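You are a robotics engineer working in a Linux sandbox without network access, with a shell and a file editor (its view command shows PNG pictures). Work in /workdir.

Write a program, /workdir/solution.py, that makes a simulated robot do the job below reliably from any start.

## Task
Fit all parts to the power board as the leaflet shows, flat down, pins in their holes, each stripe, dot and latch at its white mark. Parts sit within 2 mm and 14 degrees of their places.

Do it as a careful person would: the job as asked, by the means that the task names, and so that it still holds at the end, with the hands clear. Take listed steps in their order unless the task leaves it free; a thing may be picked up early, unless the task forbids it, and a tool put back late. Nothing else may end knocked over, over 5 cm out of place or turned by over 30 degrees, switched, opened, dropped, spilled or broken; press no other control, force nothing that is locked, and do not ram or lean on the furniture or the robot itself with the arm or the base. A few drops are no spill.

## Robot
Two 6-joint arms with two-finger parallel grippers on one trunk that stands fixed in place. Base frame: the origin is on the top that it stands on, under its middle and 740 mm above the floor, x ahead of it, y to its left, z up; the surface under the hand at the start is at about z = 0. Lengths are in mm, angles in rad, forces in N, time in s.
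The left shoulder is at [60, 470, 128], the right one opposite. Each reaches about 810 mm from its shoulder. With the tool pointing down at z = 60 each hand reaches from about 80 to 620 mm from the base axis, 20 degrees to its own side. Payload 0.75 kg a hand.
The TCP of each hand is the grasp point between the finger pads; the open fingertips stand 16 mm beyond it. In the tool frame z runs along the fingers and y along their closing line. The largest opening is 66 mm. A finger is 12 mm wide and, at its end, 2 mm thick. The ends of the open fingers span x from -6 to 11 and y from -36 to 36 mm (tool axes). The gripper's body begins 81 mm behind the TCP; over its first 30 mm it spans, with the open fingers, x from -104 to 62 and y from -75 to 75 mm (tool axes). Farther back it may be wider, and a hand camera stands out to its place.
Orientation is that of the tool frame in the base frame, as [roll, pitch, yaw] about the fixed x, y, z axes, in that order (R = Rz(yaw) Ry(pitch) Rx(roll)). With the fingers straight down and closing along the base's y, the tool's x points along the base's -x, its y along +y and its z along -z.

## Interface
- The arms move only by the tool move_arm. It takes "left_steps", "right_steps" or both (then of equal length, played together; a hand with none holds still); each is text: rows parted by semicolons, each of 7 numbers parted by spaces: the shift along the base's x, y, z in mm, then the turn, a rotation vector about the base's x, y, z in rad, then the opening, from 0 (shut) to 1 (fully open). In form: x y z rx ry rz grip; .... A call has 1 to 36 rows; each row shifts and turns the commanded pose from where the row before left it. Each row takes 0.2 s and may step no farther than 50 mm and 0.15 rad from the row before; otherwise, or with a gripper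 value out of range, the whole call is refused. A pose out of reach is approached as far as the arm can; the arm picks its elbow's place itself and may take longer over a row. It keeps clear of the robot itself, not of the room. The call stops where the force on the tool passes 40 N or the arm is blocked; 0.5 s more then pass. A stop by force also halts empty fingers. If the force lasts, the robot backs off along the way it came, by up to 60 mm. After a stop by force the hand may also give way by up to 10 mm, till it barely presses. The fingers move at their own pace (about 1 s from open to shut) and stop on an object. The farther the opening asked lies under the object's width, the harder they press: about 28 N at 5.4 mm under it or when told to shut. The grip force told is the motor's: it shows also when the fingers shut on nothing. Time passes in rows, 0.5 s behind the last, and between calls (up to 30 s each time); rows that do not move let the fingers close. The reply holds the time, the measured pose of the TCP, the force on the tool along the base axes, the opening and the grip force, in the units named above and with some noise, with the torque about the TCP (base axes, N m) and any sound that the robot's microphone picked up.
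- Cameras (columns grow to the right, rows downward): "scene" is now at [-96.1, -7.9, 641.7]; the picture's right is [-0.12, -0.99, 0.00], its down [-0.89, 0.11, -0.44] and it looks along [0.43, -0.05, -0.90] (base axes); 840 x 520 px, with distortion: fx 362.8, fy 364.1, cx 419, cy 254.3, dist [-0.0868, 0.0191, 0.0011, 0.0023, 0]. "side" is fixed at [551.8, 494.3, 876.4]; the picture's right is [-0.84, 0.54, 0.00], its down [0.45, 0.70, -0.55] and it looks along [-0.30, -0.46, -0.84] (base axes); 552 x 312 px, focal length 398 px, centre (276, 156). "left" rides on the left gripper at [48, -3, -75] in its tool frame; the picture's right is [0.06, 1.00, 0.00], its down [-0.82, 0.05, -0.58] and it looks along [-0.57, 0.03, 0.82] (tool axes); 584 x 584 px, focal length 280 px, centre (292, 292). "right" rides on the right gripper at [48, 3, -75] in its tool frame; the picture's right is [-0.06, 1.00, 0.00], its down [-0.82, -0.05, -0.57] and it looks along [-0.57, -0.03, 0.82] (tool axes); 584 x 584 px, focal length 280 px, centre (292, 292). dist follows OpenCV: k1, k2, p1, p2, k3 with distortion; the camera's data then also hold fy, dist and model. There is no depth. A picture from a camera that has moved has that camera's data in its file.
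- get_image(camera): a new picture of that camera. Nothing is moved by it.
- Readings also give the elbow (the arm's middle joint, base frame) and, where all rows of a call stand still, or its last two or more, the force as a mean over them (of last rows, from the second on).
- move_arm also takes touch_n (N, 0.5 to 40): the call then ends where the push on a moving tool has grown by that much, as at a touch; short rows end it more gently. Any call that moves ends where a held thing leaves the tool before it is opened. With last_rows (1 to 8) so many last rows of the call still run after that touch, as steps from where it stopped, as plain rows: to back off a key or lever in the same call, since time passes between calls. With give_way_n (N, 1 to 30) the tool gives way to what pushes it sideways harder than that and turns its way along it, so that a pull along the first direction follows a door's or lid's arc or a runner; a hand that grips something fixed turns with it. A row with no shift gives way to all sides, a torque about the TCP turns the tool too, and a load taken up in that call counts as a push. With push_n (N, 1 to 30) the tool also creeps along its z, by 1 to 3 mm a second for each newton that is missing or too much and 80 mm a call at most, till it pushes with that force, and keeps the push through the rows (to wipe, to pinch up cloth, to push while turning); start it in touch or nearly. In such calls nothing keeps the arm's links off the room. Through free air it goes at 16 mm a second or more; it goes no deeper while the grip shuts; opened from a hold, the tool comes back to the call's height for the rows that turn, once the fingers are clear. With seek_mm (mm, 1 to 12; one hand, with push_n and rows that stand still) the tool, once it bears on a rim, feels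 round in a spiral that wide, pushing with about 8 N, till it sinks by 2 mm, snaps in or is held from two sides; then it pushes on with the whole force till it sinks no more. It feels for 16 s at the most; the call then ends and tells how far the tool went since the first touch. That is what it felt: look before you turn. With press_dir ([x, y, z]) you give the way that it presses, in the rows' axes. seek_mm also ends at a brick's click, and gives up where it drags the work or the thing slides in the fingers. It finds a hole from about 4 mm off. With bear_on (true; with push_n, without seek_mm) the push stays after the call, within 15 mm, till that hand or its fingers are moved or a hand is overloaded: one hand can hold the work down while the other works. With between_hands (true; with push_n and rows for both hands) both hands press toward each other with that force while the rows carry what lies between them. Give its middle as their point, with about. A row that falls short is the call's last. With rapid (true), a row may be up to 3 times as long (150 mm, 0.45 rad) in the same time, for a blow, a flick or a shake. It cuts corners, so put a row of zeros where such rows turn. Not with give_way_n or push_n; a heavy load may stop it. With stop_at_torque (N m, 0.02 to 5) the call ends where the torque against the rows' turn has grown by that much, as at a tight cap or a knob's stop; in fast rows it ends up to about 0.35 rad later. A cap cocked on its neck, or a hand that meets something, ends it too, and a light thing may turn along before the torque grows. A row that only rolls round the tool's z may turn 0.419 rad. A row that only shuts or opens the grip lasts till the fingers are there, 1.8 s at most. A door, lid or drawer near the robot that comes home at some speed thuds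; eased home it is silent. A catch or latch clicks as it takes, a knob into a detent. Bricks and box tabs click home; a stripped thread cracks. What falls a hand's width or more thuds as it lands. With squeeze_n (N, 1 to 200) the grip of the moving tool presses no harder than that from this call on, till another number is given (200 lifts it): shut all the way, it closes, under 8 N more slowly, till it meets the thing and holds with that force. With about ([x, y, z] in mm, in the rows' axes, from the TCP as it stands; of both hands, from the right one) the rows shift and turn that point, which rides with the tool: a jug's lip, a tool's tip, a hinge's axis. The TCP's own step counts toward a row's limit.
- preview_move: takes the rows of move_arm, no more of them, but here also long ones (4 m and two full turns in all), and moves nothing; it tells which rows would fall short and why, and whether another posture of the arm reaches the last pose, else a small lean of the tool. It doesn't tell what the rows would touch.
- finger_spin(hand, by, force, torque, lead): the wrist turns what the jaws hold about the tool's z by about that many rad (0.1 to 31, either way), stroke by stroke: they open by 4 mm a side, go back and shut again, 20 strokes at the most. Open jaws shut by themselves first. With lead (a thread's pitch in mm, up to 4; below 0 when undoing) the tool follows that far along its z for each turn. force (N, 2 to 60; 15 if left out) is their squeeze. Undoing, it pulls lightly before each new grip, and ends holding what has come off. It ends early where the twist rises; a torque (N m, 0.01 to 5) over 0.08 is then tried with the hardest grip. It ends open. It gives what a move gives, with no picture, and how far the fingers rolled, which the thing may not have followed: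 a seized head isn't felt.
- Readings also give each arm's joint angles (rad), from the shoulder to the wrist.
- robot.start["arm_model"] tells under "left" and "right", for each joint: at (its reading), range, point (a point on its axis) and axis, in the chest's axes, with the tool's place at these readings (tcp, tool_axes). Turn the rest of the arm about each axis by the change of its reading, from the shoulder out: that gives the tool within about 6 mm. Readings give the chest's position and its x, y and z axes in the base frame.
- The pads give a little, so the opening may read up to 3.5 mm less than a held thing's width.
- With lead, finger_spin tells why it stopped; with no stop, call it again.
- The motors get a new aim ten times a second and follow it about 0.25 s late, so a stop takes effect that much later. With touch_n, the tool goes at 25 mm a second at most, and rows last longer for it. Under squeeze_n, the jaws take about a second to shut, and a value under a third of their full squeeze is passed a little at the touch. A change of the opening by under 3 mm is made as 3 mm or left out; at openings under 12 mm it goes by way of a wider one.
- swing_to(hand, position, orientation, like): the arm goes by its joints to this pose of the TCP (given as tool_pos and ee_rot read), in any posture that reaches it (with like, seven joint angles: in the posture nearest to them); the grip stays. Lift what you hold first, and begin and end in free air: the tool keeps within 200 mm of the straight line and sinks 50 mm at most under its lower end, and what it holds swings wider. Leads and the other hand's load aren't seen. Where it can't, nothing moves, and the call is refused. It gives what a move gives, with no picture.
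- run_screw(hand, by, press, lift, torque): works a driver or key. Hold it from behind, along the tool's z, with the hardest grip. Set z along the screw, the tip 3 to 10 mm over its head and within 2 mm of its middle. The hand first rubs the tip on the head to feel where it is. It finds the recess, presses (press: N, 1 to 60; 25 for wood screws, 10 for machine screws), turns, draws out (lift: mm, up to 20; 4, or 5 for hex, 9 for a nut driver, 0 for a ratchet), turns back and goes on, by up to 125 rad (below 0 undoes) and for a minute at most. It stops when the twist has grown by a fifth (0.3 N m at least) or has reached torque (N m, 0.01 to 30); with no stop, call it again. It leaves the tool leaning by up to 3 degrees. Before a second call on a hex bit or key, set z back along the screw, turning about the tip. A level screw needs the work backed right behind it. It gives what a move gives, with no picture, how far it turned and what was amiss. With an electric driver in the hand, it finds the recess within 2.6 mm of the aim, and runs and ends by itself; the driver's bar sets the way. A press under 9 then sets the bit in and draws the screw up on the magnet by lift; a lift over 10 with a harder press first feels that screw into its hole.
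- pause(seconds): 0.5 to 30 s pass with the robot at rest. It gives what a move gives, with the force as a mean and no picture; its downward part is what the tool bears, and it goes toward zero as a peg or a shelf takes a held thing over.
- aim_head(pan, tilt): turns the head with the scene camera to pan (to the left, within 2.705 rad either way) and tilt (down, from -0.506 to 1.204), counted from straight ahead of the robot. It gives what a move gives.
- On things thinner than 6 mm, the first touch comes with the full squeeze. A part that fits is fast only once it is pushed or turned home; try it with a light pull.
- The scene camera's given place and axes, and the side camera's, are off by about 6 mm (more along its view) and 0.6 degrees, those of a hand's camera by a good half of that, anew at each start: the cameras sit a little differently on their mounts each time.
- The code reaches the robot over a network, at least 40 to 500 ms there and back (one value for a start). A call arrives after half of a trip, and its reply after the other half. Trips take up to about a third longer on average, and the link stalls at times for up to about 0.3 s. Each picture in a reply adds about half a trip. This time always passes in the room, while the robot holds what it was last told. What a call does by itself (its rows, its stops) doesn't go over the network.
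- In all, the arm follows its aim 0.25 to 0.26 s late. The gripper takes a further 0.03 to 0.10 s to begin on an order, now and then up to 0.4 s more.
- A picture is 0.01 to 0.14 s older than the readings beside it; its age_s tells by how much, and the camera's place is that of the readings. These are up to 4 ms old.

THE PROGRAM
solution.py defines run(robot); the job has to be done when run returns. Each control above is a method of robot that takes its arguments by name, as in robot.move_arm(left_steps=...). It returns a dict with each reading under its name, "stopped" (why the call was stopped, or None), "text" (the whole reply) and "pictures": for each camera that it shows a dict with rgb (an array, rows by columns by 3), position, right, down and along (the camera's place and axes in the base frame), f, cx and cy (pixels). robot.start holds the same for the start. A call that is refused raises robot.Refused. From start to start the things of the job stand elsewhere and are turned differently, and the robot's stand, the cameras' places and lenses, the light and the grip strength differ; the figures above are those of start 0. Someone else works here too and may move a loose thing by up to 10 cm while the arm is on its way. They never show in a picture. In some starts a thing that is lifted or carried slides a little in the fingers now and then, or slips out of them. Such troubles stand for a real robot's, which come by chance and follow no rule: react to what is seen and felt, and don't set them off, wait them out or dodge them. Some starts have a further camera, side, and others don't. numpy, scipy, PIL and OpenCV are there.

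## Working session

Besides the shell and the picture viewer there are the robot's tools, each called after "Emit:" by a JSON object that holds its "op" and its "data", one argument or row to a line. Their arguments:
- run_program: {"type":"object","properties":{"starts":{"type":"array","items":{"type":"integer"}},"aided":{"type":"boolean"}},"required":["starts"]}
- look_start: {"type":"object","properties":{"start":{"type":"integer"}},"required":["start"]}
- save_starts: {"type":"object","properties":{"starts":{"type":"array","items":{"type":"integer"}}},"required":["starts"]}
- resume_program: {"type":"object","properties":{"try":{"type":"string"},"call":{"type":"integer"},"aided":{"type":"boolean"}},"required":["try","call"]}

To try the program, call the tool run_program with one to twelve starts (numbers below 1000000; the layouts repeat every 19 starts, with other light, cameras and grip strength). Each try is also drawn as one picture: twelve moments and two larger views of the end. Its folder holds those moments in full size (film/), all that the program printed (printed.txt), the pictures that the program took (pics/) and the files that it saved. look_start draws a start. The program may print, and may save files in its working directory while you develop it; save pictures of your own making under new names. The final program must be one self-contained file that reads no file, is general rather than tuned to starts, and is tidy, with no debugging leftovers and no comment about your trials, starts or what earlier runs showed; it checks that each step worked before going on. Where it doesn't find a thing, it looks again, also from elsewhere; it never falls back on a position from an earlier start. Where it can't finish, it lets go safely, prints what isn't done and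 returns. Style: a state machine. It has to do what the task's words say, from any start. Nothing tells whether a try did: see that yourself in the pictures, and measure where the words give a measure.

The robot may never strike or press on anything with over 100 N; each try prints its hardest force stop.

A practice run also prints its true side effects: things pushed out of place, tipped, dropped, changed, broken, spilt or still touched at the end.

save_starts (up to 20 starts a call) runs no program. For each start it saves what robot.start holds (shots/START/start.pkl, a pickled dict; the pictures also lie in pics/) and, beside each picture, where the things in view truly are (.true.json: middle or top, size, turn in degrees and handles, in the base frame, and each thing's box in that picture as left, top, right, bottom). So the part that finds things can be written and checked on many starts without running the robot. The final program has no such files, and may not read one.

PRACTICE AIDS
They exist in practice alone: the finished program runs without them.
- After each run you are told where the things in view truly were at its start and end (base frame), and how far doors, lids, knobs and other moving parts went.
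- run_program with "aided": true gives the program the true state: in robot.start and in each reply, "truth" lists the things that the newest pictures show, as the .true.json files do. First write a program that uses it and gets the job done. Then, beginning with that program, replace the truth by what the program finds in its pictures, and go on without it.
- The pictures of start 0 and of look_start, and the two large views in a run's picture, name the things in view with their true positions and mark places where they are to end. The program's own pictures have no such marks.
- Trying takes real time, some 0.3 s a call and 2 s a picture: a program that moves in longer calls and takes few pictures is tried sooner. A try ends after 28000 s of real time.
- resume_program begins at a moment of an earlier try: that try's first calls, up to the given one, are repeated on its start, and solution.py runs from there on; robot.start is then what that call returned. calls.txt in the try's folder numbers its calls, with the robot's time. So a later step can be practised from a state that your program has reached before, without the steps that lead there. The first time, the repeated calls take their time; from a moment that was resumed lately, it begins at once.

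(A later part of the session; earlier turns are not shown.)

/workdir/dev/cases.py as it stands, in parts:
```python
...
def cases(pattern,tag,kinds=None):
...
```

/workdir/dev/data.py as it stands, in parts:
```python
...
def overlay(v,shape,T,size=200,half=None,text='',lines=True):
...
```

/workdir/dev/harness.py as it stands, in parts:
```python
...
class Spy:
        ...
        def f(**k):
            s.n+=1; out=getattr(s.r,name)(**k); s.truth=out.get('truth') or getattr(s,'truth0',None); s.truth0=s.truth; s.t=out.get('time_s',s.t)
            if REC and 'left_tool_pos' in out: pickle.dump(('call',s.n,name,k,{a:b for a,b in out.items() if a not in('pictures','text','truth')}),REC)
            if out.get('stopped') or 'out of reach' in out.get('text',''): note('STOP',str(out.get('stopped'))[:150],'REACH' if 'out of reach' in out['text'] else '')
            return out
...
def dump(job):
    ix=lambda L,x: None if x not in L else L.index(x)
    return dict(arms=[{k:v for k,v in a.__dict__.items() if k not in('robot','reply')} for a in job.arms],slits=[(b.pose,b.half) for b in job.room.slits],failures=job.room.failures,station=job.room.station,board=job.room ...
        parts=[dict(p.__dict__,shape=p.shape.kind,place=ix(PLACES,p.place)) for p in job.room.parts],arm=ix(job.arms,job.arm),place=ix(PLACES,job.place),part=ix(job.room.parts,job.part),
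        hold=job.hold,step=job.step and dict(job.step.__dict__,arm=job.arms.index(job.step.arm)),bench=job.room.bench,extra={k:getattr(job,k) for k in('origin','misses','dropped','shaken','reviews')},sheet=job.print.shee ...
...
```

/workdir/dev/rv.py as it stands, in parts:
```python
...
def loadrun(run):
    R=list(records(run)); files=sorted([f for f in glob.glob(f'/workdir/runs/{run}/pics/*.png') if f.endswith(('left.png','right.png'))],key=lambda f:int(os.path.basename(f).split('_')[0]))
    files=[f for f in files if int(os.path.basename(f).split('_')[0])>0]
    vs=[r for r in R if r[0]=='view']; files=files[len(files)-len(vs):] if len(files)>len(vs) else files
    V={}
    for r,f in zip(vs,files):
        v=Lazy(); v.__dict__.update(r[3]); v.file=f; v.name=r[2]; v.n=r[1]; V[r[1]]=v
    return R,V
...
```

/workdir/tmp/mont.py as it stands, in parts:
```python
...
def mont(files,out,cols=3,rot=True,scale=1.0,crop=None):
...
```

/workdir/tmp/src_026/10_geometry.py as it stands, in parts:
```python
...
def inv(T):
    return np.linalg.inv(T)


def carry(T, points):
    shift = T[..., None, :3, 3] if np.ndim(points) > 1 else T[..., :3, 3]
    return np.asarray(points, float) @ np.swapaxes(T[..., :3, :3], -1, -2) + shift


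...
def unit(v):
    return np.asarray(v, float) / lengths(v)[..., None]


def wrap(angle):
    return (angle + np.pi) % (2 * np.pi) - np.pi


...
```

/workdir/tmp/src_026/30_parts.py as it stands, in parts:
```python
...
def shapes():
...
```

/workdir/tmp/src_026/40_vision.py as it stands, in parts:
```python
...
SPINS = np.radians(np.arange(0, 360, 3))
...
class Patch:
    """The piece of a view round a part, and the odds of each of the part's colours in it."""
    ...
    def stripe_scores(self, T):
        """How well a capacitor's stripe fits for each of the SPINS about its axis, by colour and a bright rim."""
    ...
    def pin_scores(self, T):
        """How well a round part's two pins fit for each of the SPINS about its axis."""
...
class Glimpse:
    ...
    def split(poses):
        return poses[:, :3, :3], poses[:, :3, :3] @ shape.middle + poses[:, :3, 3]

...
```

```bash
cd /workdir; sed -n 283,305p src/70_job.py | cut -c1-200; cat src/55_survey.py | cut -c1-200; cat dev/sb.sh dev/lg.sh; cat tmp/g1.py; bash dev/sb.sh 026 | cut -c1-200
```

```text
            raise Setback('no way to grip it')
        self.use(step.arm)
        arm, floor = self.arm, self.room.floor_round(part.middle)
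        planned = moved(part.pose @ step.grip, -part.middle)
        note('plan', arm.name, 'cost %.1f' % step.cost, 'final' if step.final else 'rest %.0f' % step.end[2, 2], 'open %.1f' % step.opening, #D
             'closing', step.grip[:3, 1], 'tilt %.0f' % np.degrees(np.arccos(-(part.pose @ step.grip)[2, 2]))) #D

        def goal(height):
            return moved(planned, part.middle + height * way_out(planned))

        def sight():
            fit = follow([arm.look()], shape, part.pose, RESTING, floor=floor)
            note(' sight q %.1f' % fit.quality, gap(fit.pose, part.pose) * [1, 1, 1, 57, 57, 57], fit=(shape.kind, fit.pose, 1)) #D
            if fit.quality > shape.poor - 0.7:
                part.pose = fit.pose
            return fit.quality

        def make_sure():
            if sight() < max(-1.5, shape.poor - 1 - 0.7 * self.setbacks[self.place]):
                self.room.failures.append(goal(0))
                raise Setback('it is not where it was')

        arm.grip = step.opening


# ---------------------------------------------------------------- finding the station and the parts

def balance(views, board):
    """The gains that give the board its usual brown in one camera's views."""
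    points = carry(board, np.transpose(grid(np.arange(-110, 111, 7), np.arange(-65, 66, 7), [0])))
    colours = []
    for view in views:
        pixels = view.project(points)
        x, y = pixels[view.holds(pixels)].round().astype(int).T
        colours.append(view.rgb[y, x][~finger_mask(view, 3)[y, x]])
    return BOARD_BROWN / np.median(np.vstack(colours), axis=0)


def mosaic(views, plane, half, step, measure):
    """A measure of the colours on a plane, averaged over the views by how well they show it."""
    total, weights = 0.0, 1e-3
    for view in views:
        flat, valid = view.flatten(view.rgb, plane, half, step)
        hidden, _ = view.flatten(finger_mask(view, 6).astype(np.uint8), plane, half, step)
        ray = view.pose[:3, 3] - plane[:3, 3]
        weight = (valid & (hidden == 0)) * (250 * ray[2] / (ray @ ray)) ** 4
        total, weights = total + weight * measure(flat), weights + weight
    return (total / weights).astype(np.float32)


def find_station(views, step, angles):
    """The pose at which the two foams cover most of the pink in the views, and the share that is pink."""
    plane, half, pink = pose(p=(330, 0, FOAM_Z)), np.array([300, 460]), 0.0
    is_pink = likelihood('foam') > sum(likelihood(colour) for colour in ('table', 'mat', 'paper', 'board', 'cloth'))
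    for view in views:
        votes = np.where(is_pink[tone_bins(view.rgb * view.gain)], 1, -1) * ~finger_mask(view, 3)
        flat, valid = view.flatten(votes.astype(np.float32), plane, half, step)
        pink = pink + flat * valid
    pink, best = pink.clip(-1, 1), (-np.inf, None)
    middle, size, apart = half / step, 2 * np.round(np.array(FOAM_HALF) / step).astype(int) + 1, round(FOAM_Y / step)
    for angle in angles:
        turned = cv2.warpAffine(pink, cv2.getRotationMatrix2D(middle, math.degrees(angle), 1), pink.shape[::-1])
        cover = cv2.blur(turned, size, borderType=cv2.BORDER_CONSTANT)
        _, score, _, at = cv2.minMaxLoc(cover[2 * apart:] + cover[:-2 * apart])
        if score > best[0]:
            shift = (np.add(at, (0, apart)) - middle) * step - (FOAM_X, 0)
            best = score, plane @ pose(rz(angle)) @ pose(p=(*shift, -FOAM_Z))
    return best[1], best[0] / 4 + 0.5


# The slits that the left and the right foam have for pins, each by its middle and its extent.
SLITS = {
    1: [(-85, 54, 0, 8), (0, 54, 22.5, 0), (85, 56.5, 26, 0), (85, 49.5, 11, 0), (-85, 0, 22.5, 0), (-5, 0, 0, 13),
        (5, 0, 0, 13), (85, 0, 0, 10), (-83, -49, 10, 0), (-7, -54, 0, 10), (7, -54, 0, 10), (73, -54, 0, 20),
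        (97, -54, 0, 15)],
    -1: [(-85, 54, 0, 6), (0, 54, 0, 5), (87.5, 54, 0, 26), (80.5, 54, 0, 11), (-85, 0, 5, 0), (0, 0, 5, 0),
         (-85, -54, 0, 12), (0, -54, 0, 5), (85, -54, 0, 18)],
}


def find_slits(views, station, side):
    """The slits of one foam, laid over the dark lines in the views, as blocks with their x along them."""
    plane, step = station @ pose(p=(FOAM_X, side * FOAM_Y, FOAM_Z)), 0.5
    dark = mosaic(views, plane, FOAM_HALF, step, lambda flat: (1 - flat / (cv2.medianBlur(flat, 21) + 1.0))[..., 0].clip(0))
    dark = cv2.GaussianBlur(dark, (0, 0), 1.5)
    points = np.array([(x + t * dx, y + t * dy, 0) for x, y, dx, dy in SLITS[side] for t in np.linspace(-0.5, 0.5, 7)])
    best = pose()
    for reach in (8, 1.5, 0.4):
        x, y, angle = grid(*[np.linspace(-reach, reach, 17)] * 3)
        trials = best @ pose(rz(angle / 300), np.c_[x, y, 0 * x])
        pixels = ((carry(trials, points)[..., :2] + FOAM_HALF) / step).astype(np.float32)
        best = trials[cv2.remap(dark, pixels, None, cv2.INTER_CUBIC).sum(1).argmax()]
    note('slits', best[:2, 3], '%.2f' % np.degrees(yaw_of(best)), '%.2f' % cv2.remap(dark, pixels, None, cv2.INTER_CUBIC).mean(1).max()) #D
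    return [Block(plane @ best @ pose(rz(math.atan2(dy, dx)), (x, y, 0)), ((dx + dy) / 2 + 1.2, 1.2, 4))
            for x, y, dx, dy in SLITS[side]]


@functools.cache
def likelihood_of(shape):
    """How often a kind of part shows each tone."""
    shares = np.bincount(shape.paint, shape.areas) / shape.areas.sum()
    return sum(share * likelihood(colour) for share, colour in zip(shares, shape.colours))


# The kinds in the order in which they are sought, the large and the striking first; the last four look alike.
KINDS = ['large transformer', 'relay', 'backlight connector', 'small transformer', 'bulk capacitor', 'line choke',
         'heat sink', 'film capacitor', 'output connector', 'mains connector', 'drum choke', 'small capacitor']
ALIKE = KINDS[-4:]


def identify(views, shape, centre, slack, floor, rng, guesses=(), rivals=True):
    """The part that lies near centre: of this kind, unless one that looks alike fits better."""
    best = locate(views, shape, centre, slack, floor, rng, guesses)
    if rivals and shape.kind in ALIKE and best.quality > 1:
        for rival in [shapes()[kind] for kind in ALIKE if kind != shape.kind]:
            fit = locate(views, rival, carry(best.pose, shape.middle), 3, floor, rng)
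            if fit.score > best.score:
                shape, best = rival, fit
    return Part(shape, best.pose, best.quality)


def views_of(views, point, radius, count=4):
    """The views that show this point best, each from another side."""
    ranked, rim = [], point + radius * np.r_[np.eye(3), -np.eye(3)]
    for view in views:
        pixels, ray = view.project(rim), view.pose[:3, 3] - point
        if view.holds(pixels).all() and ray[2] > 0.45 * norm(ray):
            x, y = pixels.astype(int).T
            if finger_mask(view, 3)[y, x].sum() < 2:
                ranked.append((norm(ray), view))
    chosen = []
    while ranked and len(chosen) < count:
        sides = np.array([unit(view.pose[:3, 3] - point) for view in chosen] + [-EZ])
        costs = [distance * (1 + (sides @ unit(view.pose[:3, 3] - point)).max().clip(0) ** 8)
                 for distance, view in ranked]
        chosen.append(ranked.pop(int(np.argmin(costs)))[1])
    return chosen


class Chart:
    """The tones that some views show just above the floors of the work area."""
    STEP, HEIGHT = 2.0, 6.0

    def __init__(self, room, views):
        self.room, self.views = room, views
        x, y = np.meshgrid(np.arange(-32, 580, self.STEP), np.arange(-540, 500, self.STEP))
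        self.points = np.stack([x, y, 0 * x], -1)
        self.points[..., 2] = room.floor_at(self.points) + self.HEIGHT
        self.free = np.min([block.distance(self.points) for block in room.fixtures()], axis=0) > 1
        self.layers = []
        for view in views:
            pixels = view.project(self.points).astype(np.float32)
            open_ = cv2.remap((~finger_mask(view, 4)).astype(np.uint8), pixels, None, cv2.INTER_NEAREST)
            rays = view.pose[:3, 3] - self.points
            weight = open_ * self.free * ((rays[..., 2] / lengths(rays) - 0.45).clip(0) * 300 / lengths(rays))
            rgb = cv2.remap(cv2.GaussianBlur(view.rgb, (0, 0), 0.6), pixels, None, cv2.INTER_LINEAR) * view.gain
            seen = rgb[weight > 0]
            other = 0.6 * tone_shares(seen) + 0.2 * tone_shares(seen[::3, None] * [[0.8], [0.62]]) + 0.2 * backdrop()
            self.layers.append((tone_bins(seen), other + 4e-6, weight > 0, weight[weight > 0].astype(np.float32)))

    def spots(self, shape, known):
        """The places outside the known blocks that look most like this kind of part, the best first."""
        votes, weights = np.zeros(self.free.shape, np.float32), np.full(self.free.shape, 0.1, np.float32)
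        for bins, other, where, weight in self.layers:
            votes[where] += weight * (np.log((likelihood_of(shape)[bins] + 2e-6) / other[bins]).clip(-2, 4) + 2)
            weights[where] += weight
        votes *= clearance(known, self.points[..., None, :]) > 3
        votes = cv2.GaussianBlur(votes / weights, (0, 0), 0.3 * shape.radius / self.STEP)
        reach = round((shape.radius + 10) / self.STEP)
        ring = cv2.circle(np.zeros((2 * reach + 1,) * 2, np.uint8), (reach, reach), reach, 1)
        votes -= 0.3 * cv2.dilate(votes, ring)
        peaks = (votes == cv2.dilate(votes, np.ones((11, 11), np.uint8))) & (votes > 0.3)
        return self.points[peaks][np.argsort(-votes[peaks])]

    def find(self, shape, count, known, rng):
        """As many as count parts of this kind outside the known blocks, and others that were met on the way."""
        found = []
        for rank, spot in enumerate(self.spots(shape, known)[:count + 7]):
            views, centre = views_of(self.views, spot, shape.radius), spot + (np.median(shape.size) / 2 - self.HEIGHT) * EZ
            least = 3.1 if rank < count + 2 else 2.2
            if views and sum(part.shape is shape and part.quality > least for part in found) < count:
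                part = identify(views, shape, centre, 8, self.room.floor_round(spot), rng)
                if (part.quality > max(part.shape.poor - 0.7, 1 if part.shape is shape else 2)
                        and views_of(views, part.middle, shape.radius / 2) and clearance(known, part.middle[None]) > 2):
                    found.append(part)
        kept = []
        for part in sorted(found, key=lambda part: -part.quality):
            if all(norm(part.middle - other.middle) > shape.radius for other in kept):
                kept.append(part)
        return [part for part in kept if part.shape is shape][:count] + [p for p in kept if p.shape is not shape]
#!/bin/bash
for d in /workdir/runs/$1_start${2:-*}; do echo "$(basename $d) $(grep ' == ' $d/out.txt | tail -1 | cut -d' ' -f1,3-)"; awk '/ == /{pl=$4} /SETBACK|CRASH/{$2=""; gsub(/; the commanded.*/,""); printf "%s[%s]; ",substr($0,1,70),pl} / == (shun|review)/{printf "%s %s[%s]; ",$1,$3,pl} END{print ""}' $d/out.txt | sed -E 's/ +/ /g; s/the pins did not drop in/nodrop/g; s/it does not sit right/nosit/g'; done
#!/bin/bash
# lg.sh RUN FROM TO
awk -v a=$2 -v b=$3 '$1>=a && $1<=b' /workdir/runs/$1/out.txt | grep -v -E " (lifted|opened) " | sed -E 's/ +/ /g; s/\[ /[/g; s/np.float64//g; s/array//g; s/ cpu=.*//' | awk '/ hold /{h=$4; next} / slip\? /{h=h">"$4; next} / board /{b=$3; next} / miss /{print $0, "q",h,b; b=""; next} / == /{printf "%s%s ",$3,($3=="examine"?" "$4:""); next} {print}' | cut -c1-170
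from rv import *
ims=[]; seen=set()
for run in sorted(glob.glob('/workdir/runs/026_*'))+sorted(glob.glob('/workdir/runs/025_*'))+sorted(glob.glob('/workdir/runs/022_*')):
    run=os.path.basename(run); s=int(run.split('start')[1]); R,V=loadrun(run); st=[r for r in R if r[0]=='state']
    if not st or s%19 in seen: continue
    seen.add(s%19); d=st[0][4]; S=d['station']; vs=[v for n,v in V.items() if n<=st[0][1] and v.name=='left']
    a=Arm(Fake(pickle.load(open('/workdir/shots/0/start.pkl','rb'))),'left'); a.__dict__.update(d['arms'][0])
    for v in vs: v.tool=a.tool_at(v.q); v.pose=v.tool@a.mount
    pl=S@pose(p=(0,390,4)); half=np.array([190,110]); im=np.stack([mosaic(vs,pl,half,1.0,lambda f:f[...,k]) for k in (2,1,0)],-1).clip(0,255).astype(np.uint8)
    im=np.ascontiguousarray(im); cv2.rectangle(im,(40,110),(340,230),(255,255,0)); im=np.ascontiguousarray(im[::-1]); cv2.putText(im,'%d L%d'%(s,s%19),(2,12),0,.5,(0,255,255)); ims.append((s%19,im))
mont([im for _,im in sorted(ims,key=lambda x:x[0])],'/workdir/tmp/a.png',4,False)
026_start50 1499 finish Q1 t=2488 cpu=164 real=4809
1404 grasp the fingers did not get down[Q1]; 1481 review[Q1]; 
026_start51 1551 finish Q1 t=2538 cpu=178 real=5096
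779 draw_out it slipped out[C2]; 781 recover stopped in row 1 (right hand): the held thing left the to[C2]; 1216 carry stopped in row 7 (right hand): the held thing left the too[C1]; 1533 review[Q1]; 
026_start52 2052 examine C1 t=3465 cpu=186 real=7493
1033 insert nodrop[C2]; 1193 insert nodrop[C3]; 1260 check nosit[C3]; 1693 stand nodrop[C1]; 1764 stand nodrop[C1]; 1767 carry the arm fell short[C1]; 1770 carry the arm fell short[C1]; 1773 carry the
026_start53 1902 finish Q1 t=2845 cpu=189 real=5848
971 check nosit[C2]; 1613 insert nodrop[Q1]; 1683 insert nodrop[Q1]; 1763 stand nodrop[Q1]; 1813 shun[Q1]; 1886 review[Q1]; 
026_start54 1394 finish C1 t=2477 cpu=170 real=4076
1341 review[Q1]; 1372 review[C1]; 
026_start55 1582 finish C3 t=2810 cpu=190 real=5542
823 insert nodrop[C3]; 967 grasp no free way[C5]; 1257 check nosit[D1]; 1356 review[Q1]; 1562 review[C3]; 
026_start56 1571 finish Q1 t=2319 cpu=178 real=4396
1130 check nosit[C5]; 1308 check nosit[C1]; 1549 review[Q1]; 
026_start57 1498 finish CN1 t=2064 cpu=165 real=3778
223 stand nodrop[CN2]; 1422 review[Q1]; 1480 review[CN1]; 
026_start58 2068 finish Q1 t=3208 cpu=190 real=6367
170 stand nodrop[CN1]; 513 insert nodrop[L2]; 586 insert nodrop[L2]; 699 insert nodrop[L2]; 768 insert nodrop[L2]; 1005 carry stopped in row 5 (left hand): the held thing left the tool[T1]; 1743 stand
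026_start60 1900 finish Q1 t=3241 cpu=194 real=6635
435 stand nodrop[L2]; 506 stand nodrop[L2]; 634 stand nodrop[L2]; 703 stand nodrop[L2]; 1092 shun[T1]; 1406 check nosit[C4]; 1878 review[Q1]; 
026_start63 1317 finish Q1 t=2356 cpu=155 real=5163
266 grasp it is not where it was[L2]; 1291 review[Q1]; 
026_start65 1788 finish L2 t=2720 cpu=263 real=5075
1402 check nosit[D1]; 1503 review[Q1]; 1528 shun[Q1]; 1540 shun[Q1]; 1552 shun[Q1]; 1565 shun[Q1]; 1578 shun[Q1]; 1590 shun[Q1]; 1603 shun[Q1]; 1615 shun[Q1]; 1627 shun[Q1]; 1664 review[Q1]; 1764 revi
```

```bash
cd /workdir/dev; export PYTHONPATH=.:$PYTHONPATH; cat rv.py | cut -c1-200; cat cases.py | cut -c1-200; bash lg.sh 026_start50 1225 1262
```

```text
"""Helpers to look at a run: views by call number, overlays of fits."""
from data import *
def records(run):
    f=open(f'/workdir/runs/{run}/rec.pkl','rb')
    while True:
        try: yield pickle.load(f)
        except Exception: return
def loadrun(run):
    R=list(records(run)); files=sorted([f for f in glob.glob(f'/workdir/runs/{run}/pics/*.png') if f.endswith(('left.png','right.png'))],key=lambda f:int(os.path.basename(f).split('_')[0]))
    files=[f for f in files if int(os.path.basename(f).split('_')[0])>0]
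    vs=[r for r in R if r[0]=='view']; files=files[len(files)-len(vs):] if len(files)>len(vs) else files
    V={}
    for r,f in zip(vs,files):
        v=Lazy(); v.__dict__.update(r[3]); v.file=f; v.name=r[2]; v.n=r[1]; V[r[1]]=v
    return R,V
class Lazy(View):
    def __init__(s): pass
    def rgb(s): return np.ascontiguousarray(cv2.imread(s.file)[:,:,::-1])
def full(v,scale=1):
    im=np.ascontiguousarray(cv2.resize(v.rgb[::-1,::-1,::-1],None,fx=scale,fy=scale,interpolation=cv2.INTER_AREA if scale<1 else cv2.INTER_CUBIC)); cv2.putText(im,str(v.n),(3,14),0,.5,(0,255,255)); re
def state_at(R,n):
    return [r for r in R if r[0]=='state' and r[1]<=n][-1]
def job_at(run,R,n):
    """A Job loaded from the last state record at or before call n."""
    ns={}; ns.update(globals()); exec(open('/workdir/dev/harness.py').read().split('def note')[0].split('SPY=None')[1].split('\n',1)[1],ns)
    s=run.split('start')[1]; st=pickle.load(open('/workdir/shots/0/start.pkl','rb'))
    job=Job(Fake(st)); r=state_at(R,n); ns['load'](job,r[4]); return job
if __name__=='__main__':
    # rv.py RUN full n n n | rv.py RUN fit n n n (all views of the fit)
    R,V=loadrun(sys.argv[1]); mode=sys.argv[2]; ns=[int(x) for x in sys.argv[3:]]; ims=[]
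    if mode in('full','half'):
        ims=[full(V[max(k for k in V if k<=n)],1 if mode=='full' else .6) for n in ns]; cols=3 if mode=='full' else 4
    else:
        for r in R:
            if r[0]=='fit' and r[1] in ns:
                kind,T,k=r[3]
                for v in [V[n] for n in sorted(V) if n<=r[1]][-k:]:
                    ims+=[overlay(v,shapes()[kind],T,230,shapes()[kind].radius+9,text=f'{v.n} {r[2][:14]}',lines=l) for l in ((0,1) if mode=='fit' else (1,))]
        cols=6
    mont(ims,'/workdir/tmp/a.png',min(cols,len(ims)),False)
"""cases(runs, tag): (run, n, kind, T, views, floor) for recorded fits."""
from rv import *
def cases(pattern,tag,kinds=None):
  for run in sorted(glob.glob('/workdir/runs/'+pattern)):
    run=os.path.basename(run)
    if not os.path.exists(f'/workdir/runs/{run}/rec.pkl'): continue
    R,V=loadrun(run); ns=sorted(V)
    for r in R:
      if r[0]=='fit' and r[2].startswith(tag) and (not kinds or r[3][0] in kinds):
        kind,T,k=r[3]; yield run,r[1],kind,T,[V[n] for n in ns if n<=r[1]][-k:]
check 1232 CHECK C5 q 3.0 tight 3.0 [-0.2 -0.6 0. -0. -0. 1.6] [-0.2 -0.7 0.2 -0.4 -0.1 1.2]
choose examine C1 1239 examined bulk capacitor q 3.3 tilt 86 [477.7 322.2 12.6] moved [0.3 0.2 -0.3] 3
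grasp 1239 plan left cost 8.2 rest 0 open 35.6 closing [0.7 0.7 0. ] tilt 19
1241 sight q 3.5 [0.3 -0.3 0. -0.3 -5. -0.9]
1243 sight q 3.5 [0.3 -0.2 0. -0.2 -2.4 0.9]
1245 arrived [0.3 1. -0.8] [0.3 -0.4 -0.5] dz 0.9 [0.5 -0.7 3.9]
1246 sight q 3.4 [-0.7 0.4 -0. 0. -0.2 -0.1]
1247 shut 24.2 of 24.7 33.3
draw_out 1248 draw 9.2 [0.3 -1.3 -4.9] 24.2
lift carry 1250 carry cost 7.9 rest 0 [318.1 174.8 26.3]
set_down 1252 miss [-2. -0.4 38.2 -0.7 -2.4 0.3] [6.3 -7. -2. ] q 2.9 
1254 miss [2.6 -0.5 14.7 -1.9 0.3 0.1] [-5.3 4.6 1.8] q 2.9 
1256 down [3.4 -3.7 3.5 -1.1 1.2 0. ] [0.7 -0.1 9.6]
choose examine C1 
```

```bash
cd /workdir/dev; export PYTHONPATH=.:$PYTHONPATH; timeout 500 python3 ../tmp/g1.py
```

```text
(no output)
```

View /workdir/tmp/a.png

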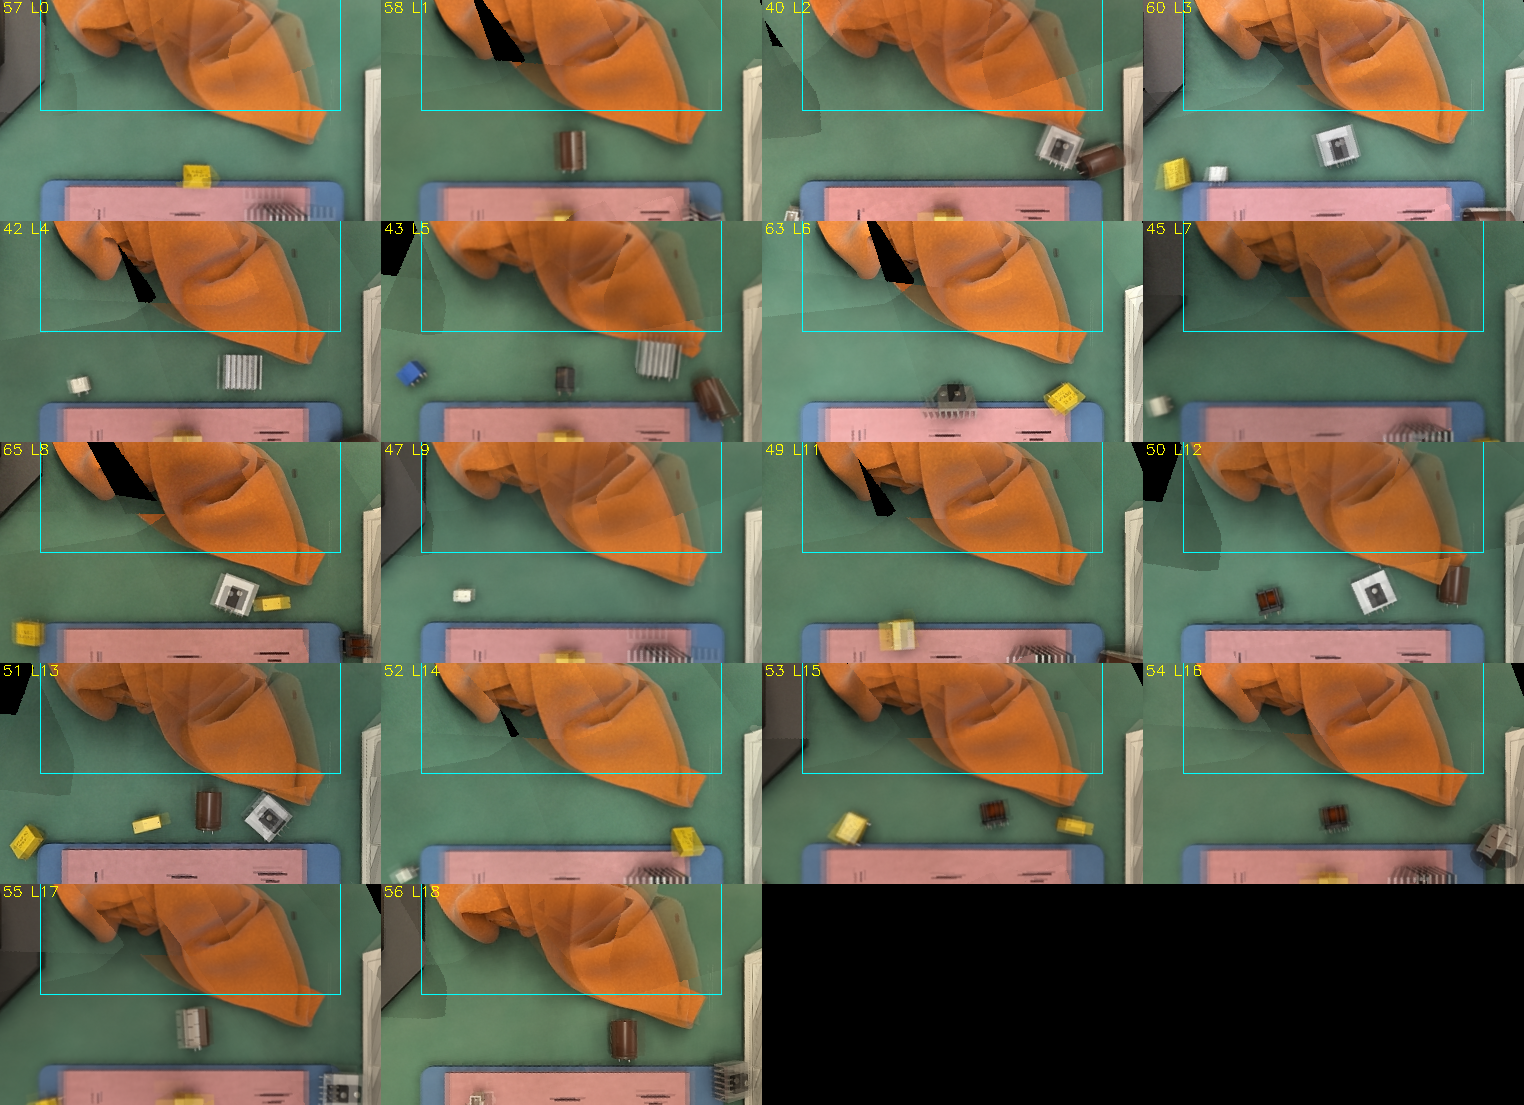

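```bash
cd /workdir/dev; export PYTHONPATH=.:$PYTHONPATH; cat > ../tmp/h1.py <<'E'
from cases import *
ims=[]
for pat,kinds in (('026_start50',['bulk capacitor']),('026_start51',['heat sink']),('025_start43',['heat sink']),('025_start40',['heat sink','bulk capacitor'])):
  for run,n,kind,T,vs in cases(pat,'examined',kinds):
    if T[1,3]>280 and T[0,3]>380 and T[2,3]<30:
      print(run,n,kind,T[:3,3].round())
      for v in vs: ims.append(overlay(v,shapes()[kind],T,250,shapes()[kind].radius+25,text=f'{run[-2:]} {v.n}',lines=0))
R,V=loadrun('026_start50'); 
for run,n,kind,T,vs in cases('026_start50',' sight',['bulk capacitor']):
  if 1240<n<1247: ims.append(overlay(vs[0],shapes()[kind],T,250,shapes()[kind].radius+25,text=f'{run[-2:]} {n}',lines=0))
mont(ims,'/workdir/tmp/a.png',6,False)
E
python3 ../tmp/h1.py
```

```text
026_start50 1239 bulk capacitor [477. 304.  11.]
026_start51 1443 heat sink [444. 296.  10.]
025_start43 1525 heat sink [449. 338.  10.]
025_start40 1014 bulk capacitor [480. 345.  11.]
025_start40 1204 heat sink [454. 350.   9.]
025_start40 1262 heat sink [432. 303.  13.]
```

View /workdir/tmp/a.png

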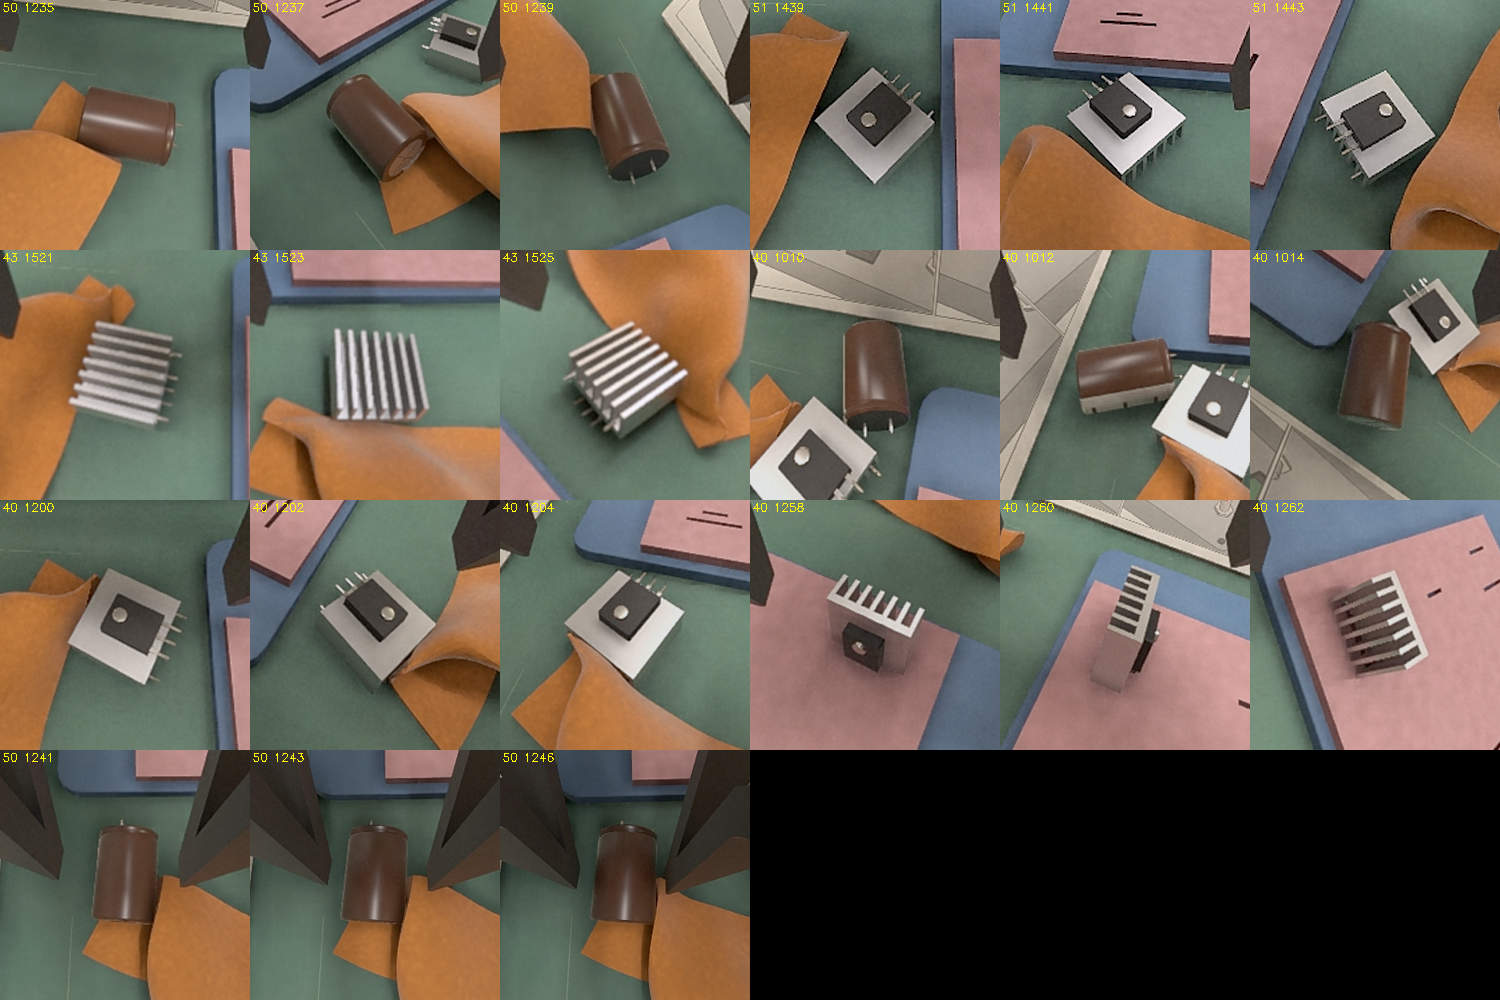

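```bash
cd /workdir/dev; export PYTHONPATH=.:$PYTHONPATH; cat > ../tmp/h2.py <<'E'
from cases import *
import multiprocessing as mp
def one(run):
  R,V=loadrun(run); ns=sorted(V); out=[]
  lines=[l.split() for l in open(f'/workdir/runs/{run}/out.txt')]
  st=[(int(l[0]),l[2]) for l in lines if len(l)>2 and l[1]=='==']
  for (a,s),(b,nxt) in zip(st,st[1:]):
    if s not in('stand','insert'): continue
    fits=[r for r in R if r[0]=='fit' and r[2].startswith(' hold') and a<r[1]<=b]
    if not fits or not shapes()[fits[0][3][0]].round: continue
    shape=shapes()[fits[0][3][0]]
    fails=sum(1 for l in lines if l[1:3]==['trial','failed'] and a<int(l[0])<=b)
    cur=[]
    for r in fits[:3]:
      v=V[max(n for n in ns if n<=r[1])]; T=r[3][1]
      p=Patch(v,shape,carry(T,shape.middle),4,-10,True)
      cur.append((p.pin_scores(T), p.stripe_scores(T) if shape.sleeve else 0*SPINS, unit(carry(inv(T),p.eye)-shape.middle)))
    out.append((run,a,s,shape.kind,fails,cur))
  return out
if __name__=='__main__':
  runs=[os.path.basename(r) for r in sorted(glob.glob('/workdir/runs/026_*'))]
  with mp.Pool(6) as P: res=sum(P.map(one,runs),[])
  pickle.dump(res,open('/workdir/tmp/h2.pkl','wb'))
  for kind in('drum choke','small capacitor','bulk capacitor'):
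    print(kind)
    for run,a,s,k,fails,cur in res:
      if k!=kind: continue
      pin=np.mean([c[0] for c in cur],0); stripe=np.mean([c[1] for c in cur],0); e=cur[0][2]
      def best(x,half):
        ok=abs(wrap(SPINS))<half; i=np.flatnonzero(ok)[x[ok].argmax()]; return '%4.0f(%.1f,%.1f)'%(np.degrees(wrap(SPINS[i])),x[i],x[i]-x[0])
      if fails>=2 or kind!='small capacitor' or a%3==0: print(run[-2:],a,s,'F%d'%fails,'el %.2f az %.0f'%(e[2],np.degrees(np.arctan2(e[1],e[0]))),'pin',best(pin,1.57),'stripe',best(stripe,4) if kind!='drum choke' else '')
E
timeout 550 python3 ../tmp/h2.py
```

```text
drum choke
50 363 stand F0 el 0.23 az -84 pin   15(5.6,0.7) stripe 
50 396 insert F0 el 0.81 az -127 pin   36(0.3,0.3) stripe 
51 340 stand F0 el 0.25 az -108 pin    9(4.1,1.0) stripe 
51 372 insert F0 el 0.89 az 119 pin    0(0.0,0.0) stripe 
52 456 stand F0 el 0.36 az -77 pin   42(3.6,0.5) stripe 
52 488 insert F0 el 0.78 az -172 pin   -9(0.4,0.1) stripe 
53 366 stand F0 el 0.34 az -104 pin  -54(3.7,1.2) stripe 
53 397 insert F0 el 0.88 az -137 pin    0(0.0,0.0) stripe 
54 320 stand F0 el 0.34 az -21 pin  -54(2.0,2.0) stripe 
54 351 insert F1 el 0.89 az 115 pin    0(0.0,0.0) stripe 
55 329 insert F0 el 0.91 az 31 pin    0(0.0,0.0) stripe 
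55 1448 stand F0 el 0.17 az -82 pin    9(5.1,0.1) stripe 
55 1506 stand F0 el 0.37 az -98 pin   27(3.2,1.2) stripe 
55 1539 insert F0 el 0.90 az -136 pin    0(0.0,0.0) stripe 
56 335 stand F0 el 0.23 az -33 pin    0(6.2,0.0) stripe 
56 366 insert F0 el 0.87 az 85 pin    0(0.0,0.0) stripe 
57 474 stand F0 el 0.26 az -83 pin   -6(4.9,0.2) stripe 
57 505 insert F0 el 0.90 az 159 pin    0(0.0,0.0) stripe 
58 405 stand F1 el 0.25 az -95 pin   12(5.6,0.7) stripe 
58 447 insert F6 el 0.87 az 68 pin    0(0.0,0.0) stripe 
58 516 insert F6 el 0.88 az 68 pin    0(0.0,0.0) stripe 
58 589 stand F1 el 0.88 az 68 pin    0(0.0,0.0) stripe 
58 633 insert F6 el 0.89 az 5 pin    0(0.0,0.0) stripe 
58 702 insert F6 el 0.89 az 5 pin    0(0.0,0.0) stripe 
58 771 stand F0 el 0.89 az 5 pin    0(0.0,0.0) stripe 
58 802 insert F0 el 0.89 az 126 pin    0(0.0,0.0) stripe 
60 369 stand F6 el 0.16 az 102 pin   42(7.9,4.0) stripe 
60 438 stand F6 el 0.17 az 102 pin   51(5.5,2.8) stripe 
60 568 stand F6 el 0.14 az -129 pin   -3(7.1,0.1) stripe 
60 637 stand F6 el 0.13 az -131 pin  -87(0.5,2.3) stripe 
60 765 stand F0 el 0.33 az -151 pin   45(1.0,0.3) stripe 
60 796 insert F0 el 0.88 az 94 pin    0(0.0,0.0) stripe 
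63 311 stand F0 el 0.19 az -83 pin   12(7.3,0.1) stripe 
63 343 insert F0 el 0.97 az 178 pin    0(0.0,0.0) stripe 
65 400 stand F1 el 0.26 az -104 pin  -24(5.0,0.1) stripe 
65 444 insert F0 el 0.91 az -42 pin    0(0.0,0.0) stripe 
small capacitor
50 1047 insert F0 el 0.90 az 28 pin    0(0.0,0.0) stripe    9(4.7,0.4)
51 849 insert F0 el 0.88 az -42 pin    0(0.0,0.0) stripe   -6(3.9,0.2)
51 936 insert F0 el 0.91 az -91 pin    0(0.0,0.0) stripe   -9(-0.4,0.2)
51 1029 stand F0 el 0.96 az 85 pin    0(0.0,0.0) stripe    0(6.4,0.0)
51 1062 insert F0 el 0.89 az -89 pin    0(0.0,0.0) stripe   -3(4.9,0.0)
51 1122 stand F0 el 0.96 az 104 pin    0(0.0,0.0) stripe    0(6.5,0.0)
52 961 insert F6 el 0.93 az 98 pin    0(0.0,0.0) stripe   96(3.9,4.0)
52 1127 insert F6 el 0.94 az 51 pin    0(0.0,0.0) stripe    3(3.5,0.0)
52 1196 insert F4 el 0.94 az 52 pin    0(0.0,0.0) stripe    3(3.3,0.0)
52 1461 stand F0 el 0.96 az -100 pin    0(0.0,0.0) stripe    0(6.6,0.0)
53 898 insert F5 el 0.93 az 15 pin    0(0.0,0.0) stripe    6(5.7,0.2)
53 1113 insert F0 el 0.88 az -57 pin    0(0.0,0.0) stripe   -6(3.4,0.1)
53 1284 stand F0 el 0.98 az -124 pin    0(0.0,0.0) stripe    3(3.0,0.1)
54 771 insert F0 el 0.89 az -144 pin    0(0.0,0.0) stripe    3(5.8,0.1)
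54 864 insert F0 el 0.89 az 60 pin    0(0.0,0.0) stripe    9(3.2,0.2)
54 924 stand F1 el 0.25 az -62 pin   45(4.8,0.9) stripe    0(0.0,0.0)
54 966 insert F2 el 0.94 az 45 pin    0(0.0,0.0) stripe    6(5.7,0.2)
55 702 insert F0 el 0.84 az -84 pin    0(0.0,0.0) stripe    0(3.9,0.0)
55 757 insert F6 el 0.91 az 142 pin    0(0.0,0.0) stripe   -3(6.4,0.1)
55 1014 stand F0 el 0.94 az 110 pin    0(0.0,0.0) stripe    0(6.4,0.0)
56 828 stand F0 el 0.96 az -45 pin    0(0.0,0.0) stripe    0(6.2,0.0)
56 951 insert F0 el 0.88 az 176 pin    0(0.0,0.0) stripe    0(5.5,0.0)
56 1047 insert F0 el 0.88 az -111 pin    0(0.0,0.0) stripe    3(4.7,0.1)
57 1056 stand F0 el 0.96 az -54 pin    0(0.0,0.0) stripe   15(6.4,1.8)
57 1089 insert F0 el 0.90 az 108 pin    0(0.0,0.0) stripe    0(5.3,0.0)
58 1353 insert F0 el 0.89 az 2 pin    0(0.0,0.0) stripe    0(4.4,0.0)
58 1485 stand F0 el 0.92 az -79 pin    0(0.0,0.0) stripe  -12(5.4,0.8)
60 1293 insert F0 el 0.88 az -110 pin    0(0.0,0.0) stripe    3(3.3,0.1)
60 1359 stand F0 el 0.94 az 96 pin    0(0.0,0.0) stripe    0(6.2,0.0)
60 1512 insert F0 el 0.89 az -122 pin    0(0.0,0.0) stripe    3(4.0,0.1)
60 1578 stand F0 el 0.97 az -160 pin    0(0.0,0.0) stripe    3(7.1,0.0)
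63 855 insert F0 el 0.87 az -48 pin    0(0.0,0.0) stripe   -9(3.8,0.3)
63 921 stand F0 el 0.97 az -62 pin    0(0.0,0.0) stripe    0(6.5,0.0)
63 954 insert F0 el 0.87 az 95 pin    0(0.0,0.0) stripe    0(4.3,0.0)
65 996 insert F0 el 0.89 az -177 pin    0(0.0,0.0) stripe    0(5.8,0.0)
65 1059 stand F0 el 0.96 az 87 pin    0(0.0,0.0) stripe    3(6.4,0.0)
65 1125 stand F0 el 1.00 az -141 pin    0(0.0,0.0) stripe    0(3.1,0.0)
65 1158 insert F1 el 0.89 az 113 pin    0(0.0,0.0) stripe   -3(5.4,0.0)
65 1263 insert F0 el 0.94 az 116 pin    0(0.0,0.0) stripe   -3(6.7,0.0)
bulk capacitor
50 1281 stand F0 el 0.26 az -67 pin   27(0.8,0.1) stripe    0(0.0,0.0)
50 1312 insert F0 el 0.80 az 118 pin    0(0.0,0.0) stripe    0(2.3,0.0)
51 1273 stand F1 el 0.25 az -118 pin  -72(0.8,0.2) stripe  159(0.0,0.3)
51 1321 insert F0 el 0.81 az 123 pin    0(0.0,0.0) stripe    0(2.6,0.0)
52 1627 stand F6 el 0.92 az -53 pin    0(0.0,0.0) stripe   24(4.4,2.3)
52 1696 stand F6 el 0.92 az -51 pin    0(0.0,0.0) stripe   27(4.7,2.7)
52 1838 stand F6 el 0.99 az -69 pin    0(0.0,0.0) stripe  144(4.3,3.2)
52 1907 stand F6 el 0.99 az -69 pin    0(0.0,0.0) stripe   21(5.4,2.6)
52 2039 stand F0 el 0.99 az -60 pin    0(0.0,0.0) stripe    6(6.7,0.2)
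53 1351 insert F0 el 0.90 az 106 pin    0(0.0,0.0) stripe    0(4.3,0.0)
54 1158 stand F0 el 0.91 az 57 pin    0(0.0,0.0) stripe    0(4.3,0.0)
54 1189 insert F0 el 0.89 az 82 pin    0(0.0,0.0) stripe    0(3.7,0.0)
55 1114 stand F0 el 0.36 az -145 pin   15(0.8,0.4) stripe   -6(0.6,0.0)
55 1148 insert F0 el 0.93 az 27 pin    0(0.0,0.0) stripe    0(3.3,0.0)
56 1261 stand F0 el 0.98 az -64 pin    0(0.0,0.0) stripe   -3(5.5,0.0)
56 1292 insert F0 el 0.91 az 65 pin    0(0.0,0.0) stripe   -3(2.9,0.0)
56 1330 insert F1 el 0.89 az -12 pin    0(0.0,0.0) stripe   -6(2.5,0.1)
57 1246 stand F0 el 0.95 az -91 pin    0(0.0,0.0) stripe    0(5.7,0.0)
57 1279 insert F0 el 0.89 az 23 pin    0(0.0,0.0) stripe    0(2.1,0.0)
58 1677 stand F6 el 0.94 az 72 pin    0(0.0,0.0) stripe  -36(5.5,4.6)
58 1746 stand F6 el 0.94 az 76 pin    0(0.0,0.0) stripe  -39(6.4,4.7)
58 1875 stand F0 el 0.98 az 107 pin    0(0.0,0.0) stripe    0(6.6,0.0)
58 1906 insert F0 el 0.90 az 101 pin    0(0.0,0.0) stripe    0(4.4,0.0)
60 1673 stand F0 el 0.92 az -78 pin    0(0.0,0.0) stripe    0(5.1,0.0)
60 1704 insert F1 el 0.88 az 52 pin    0(0.0,0.0) stripe    0(1.9,0.0)
63 1082 stand F0 el 0.94 az -64 pin    0(0.0,0.0) stripe    0(4.5,0.0)
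63 1115 insert F0 el 0.87 az 96 pin    0(0.0,0.0) stripe    0(3.5,0.0)
65 1319 insert F0 el 0.81 az 164 pin    0(0.0,0.0) stripe   -3(2.9,0.0)
```

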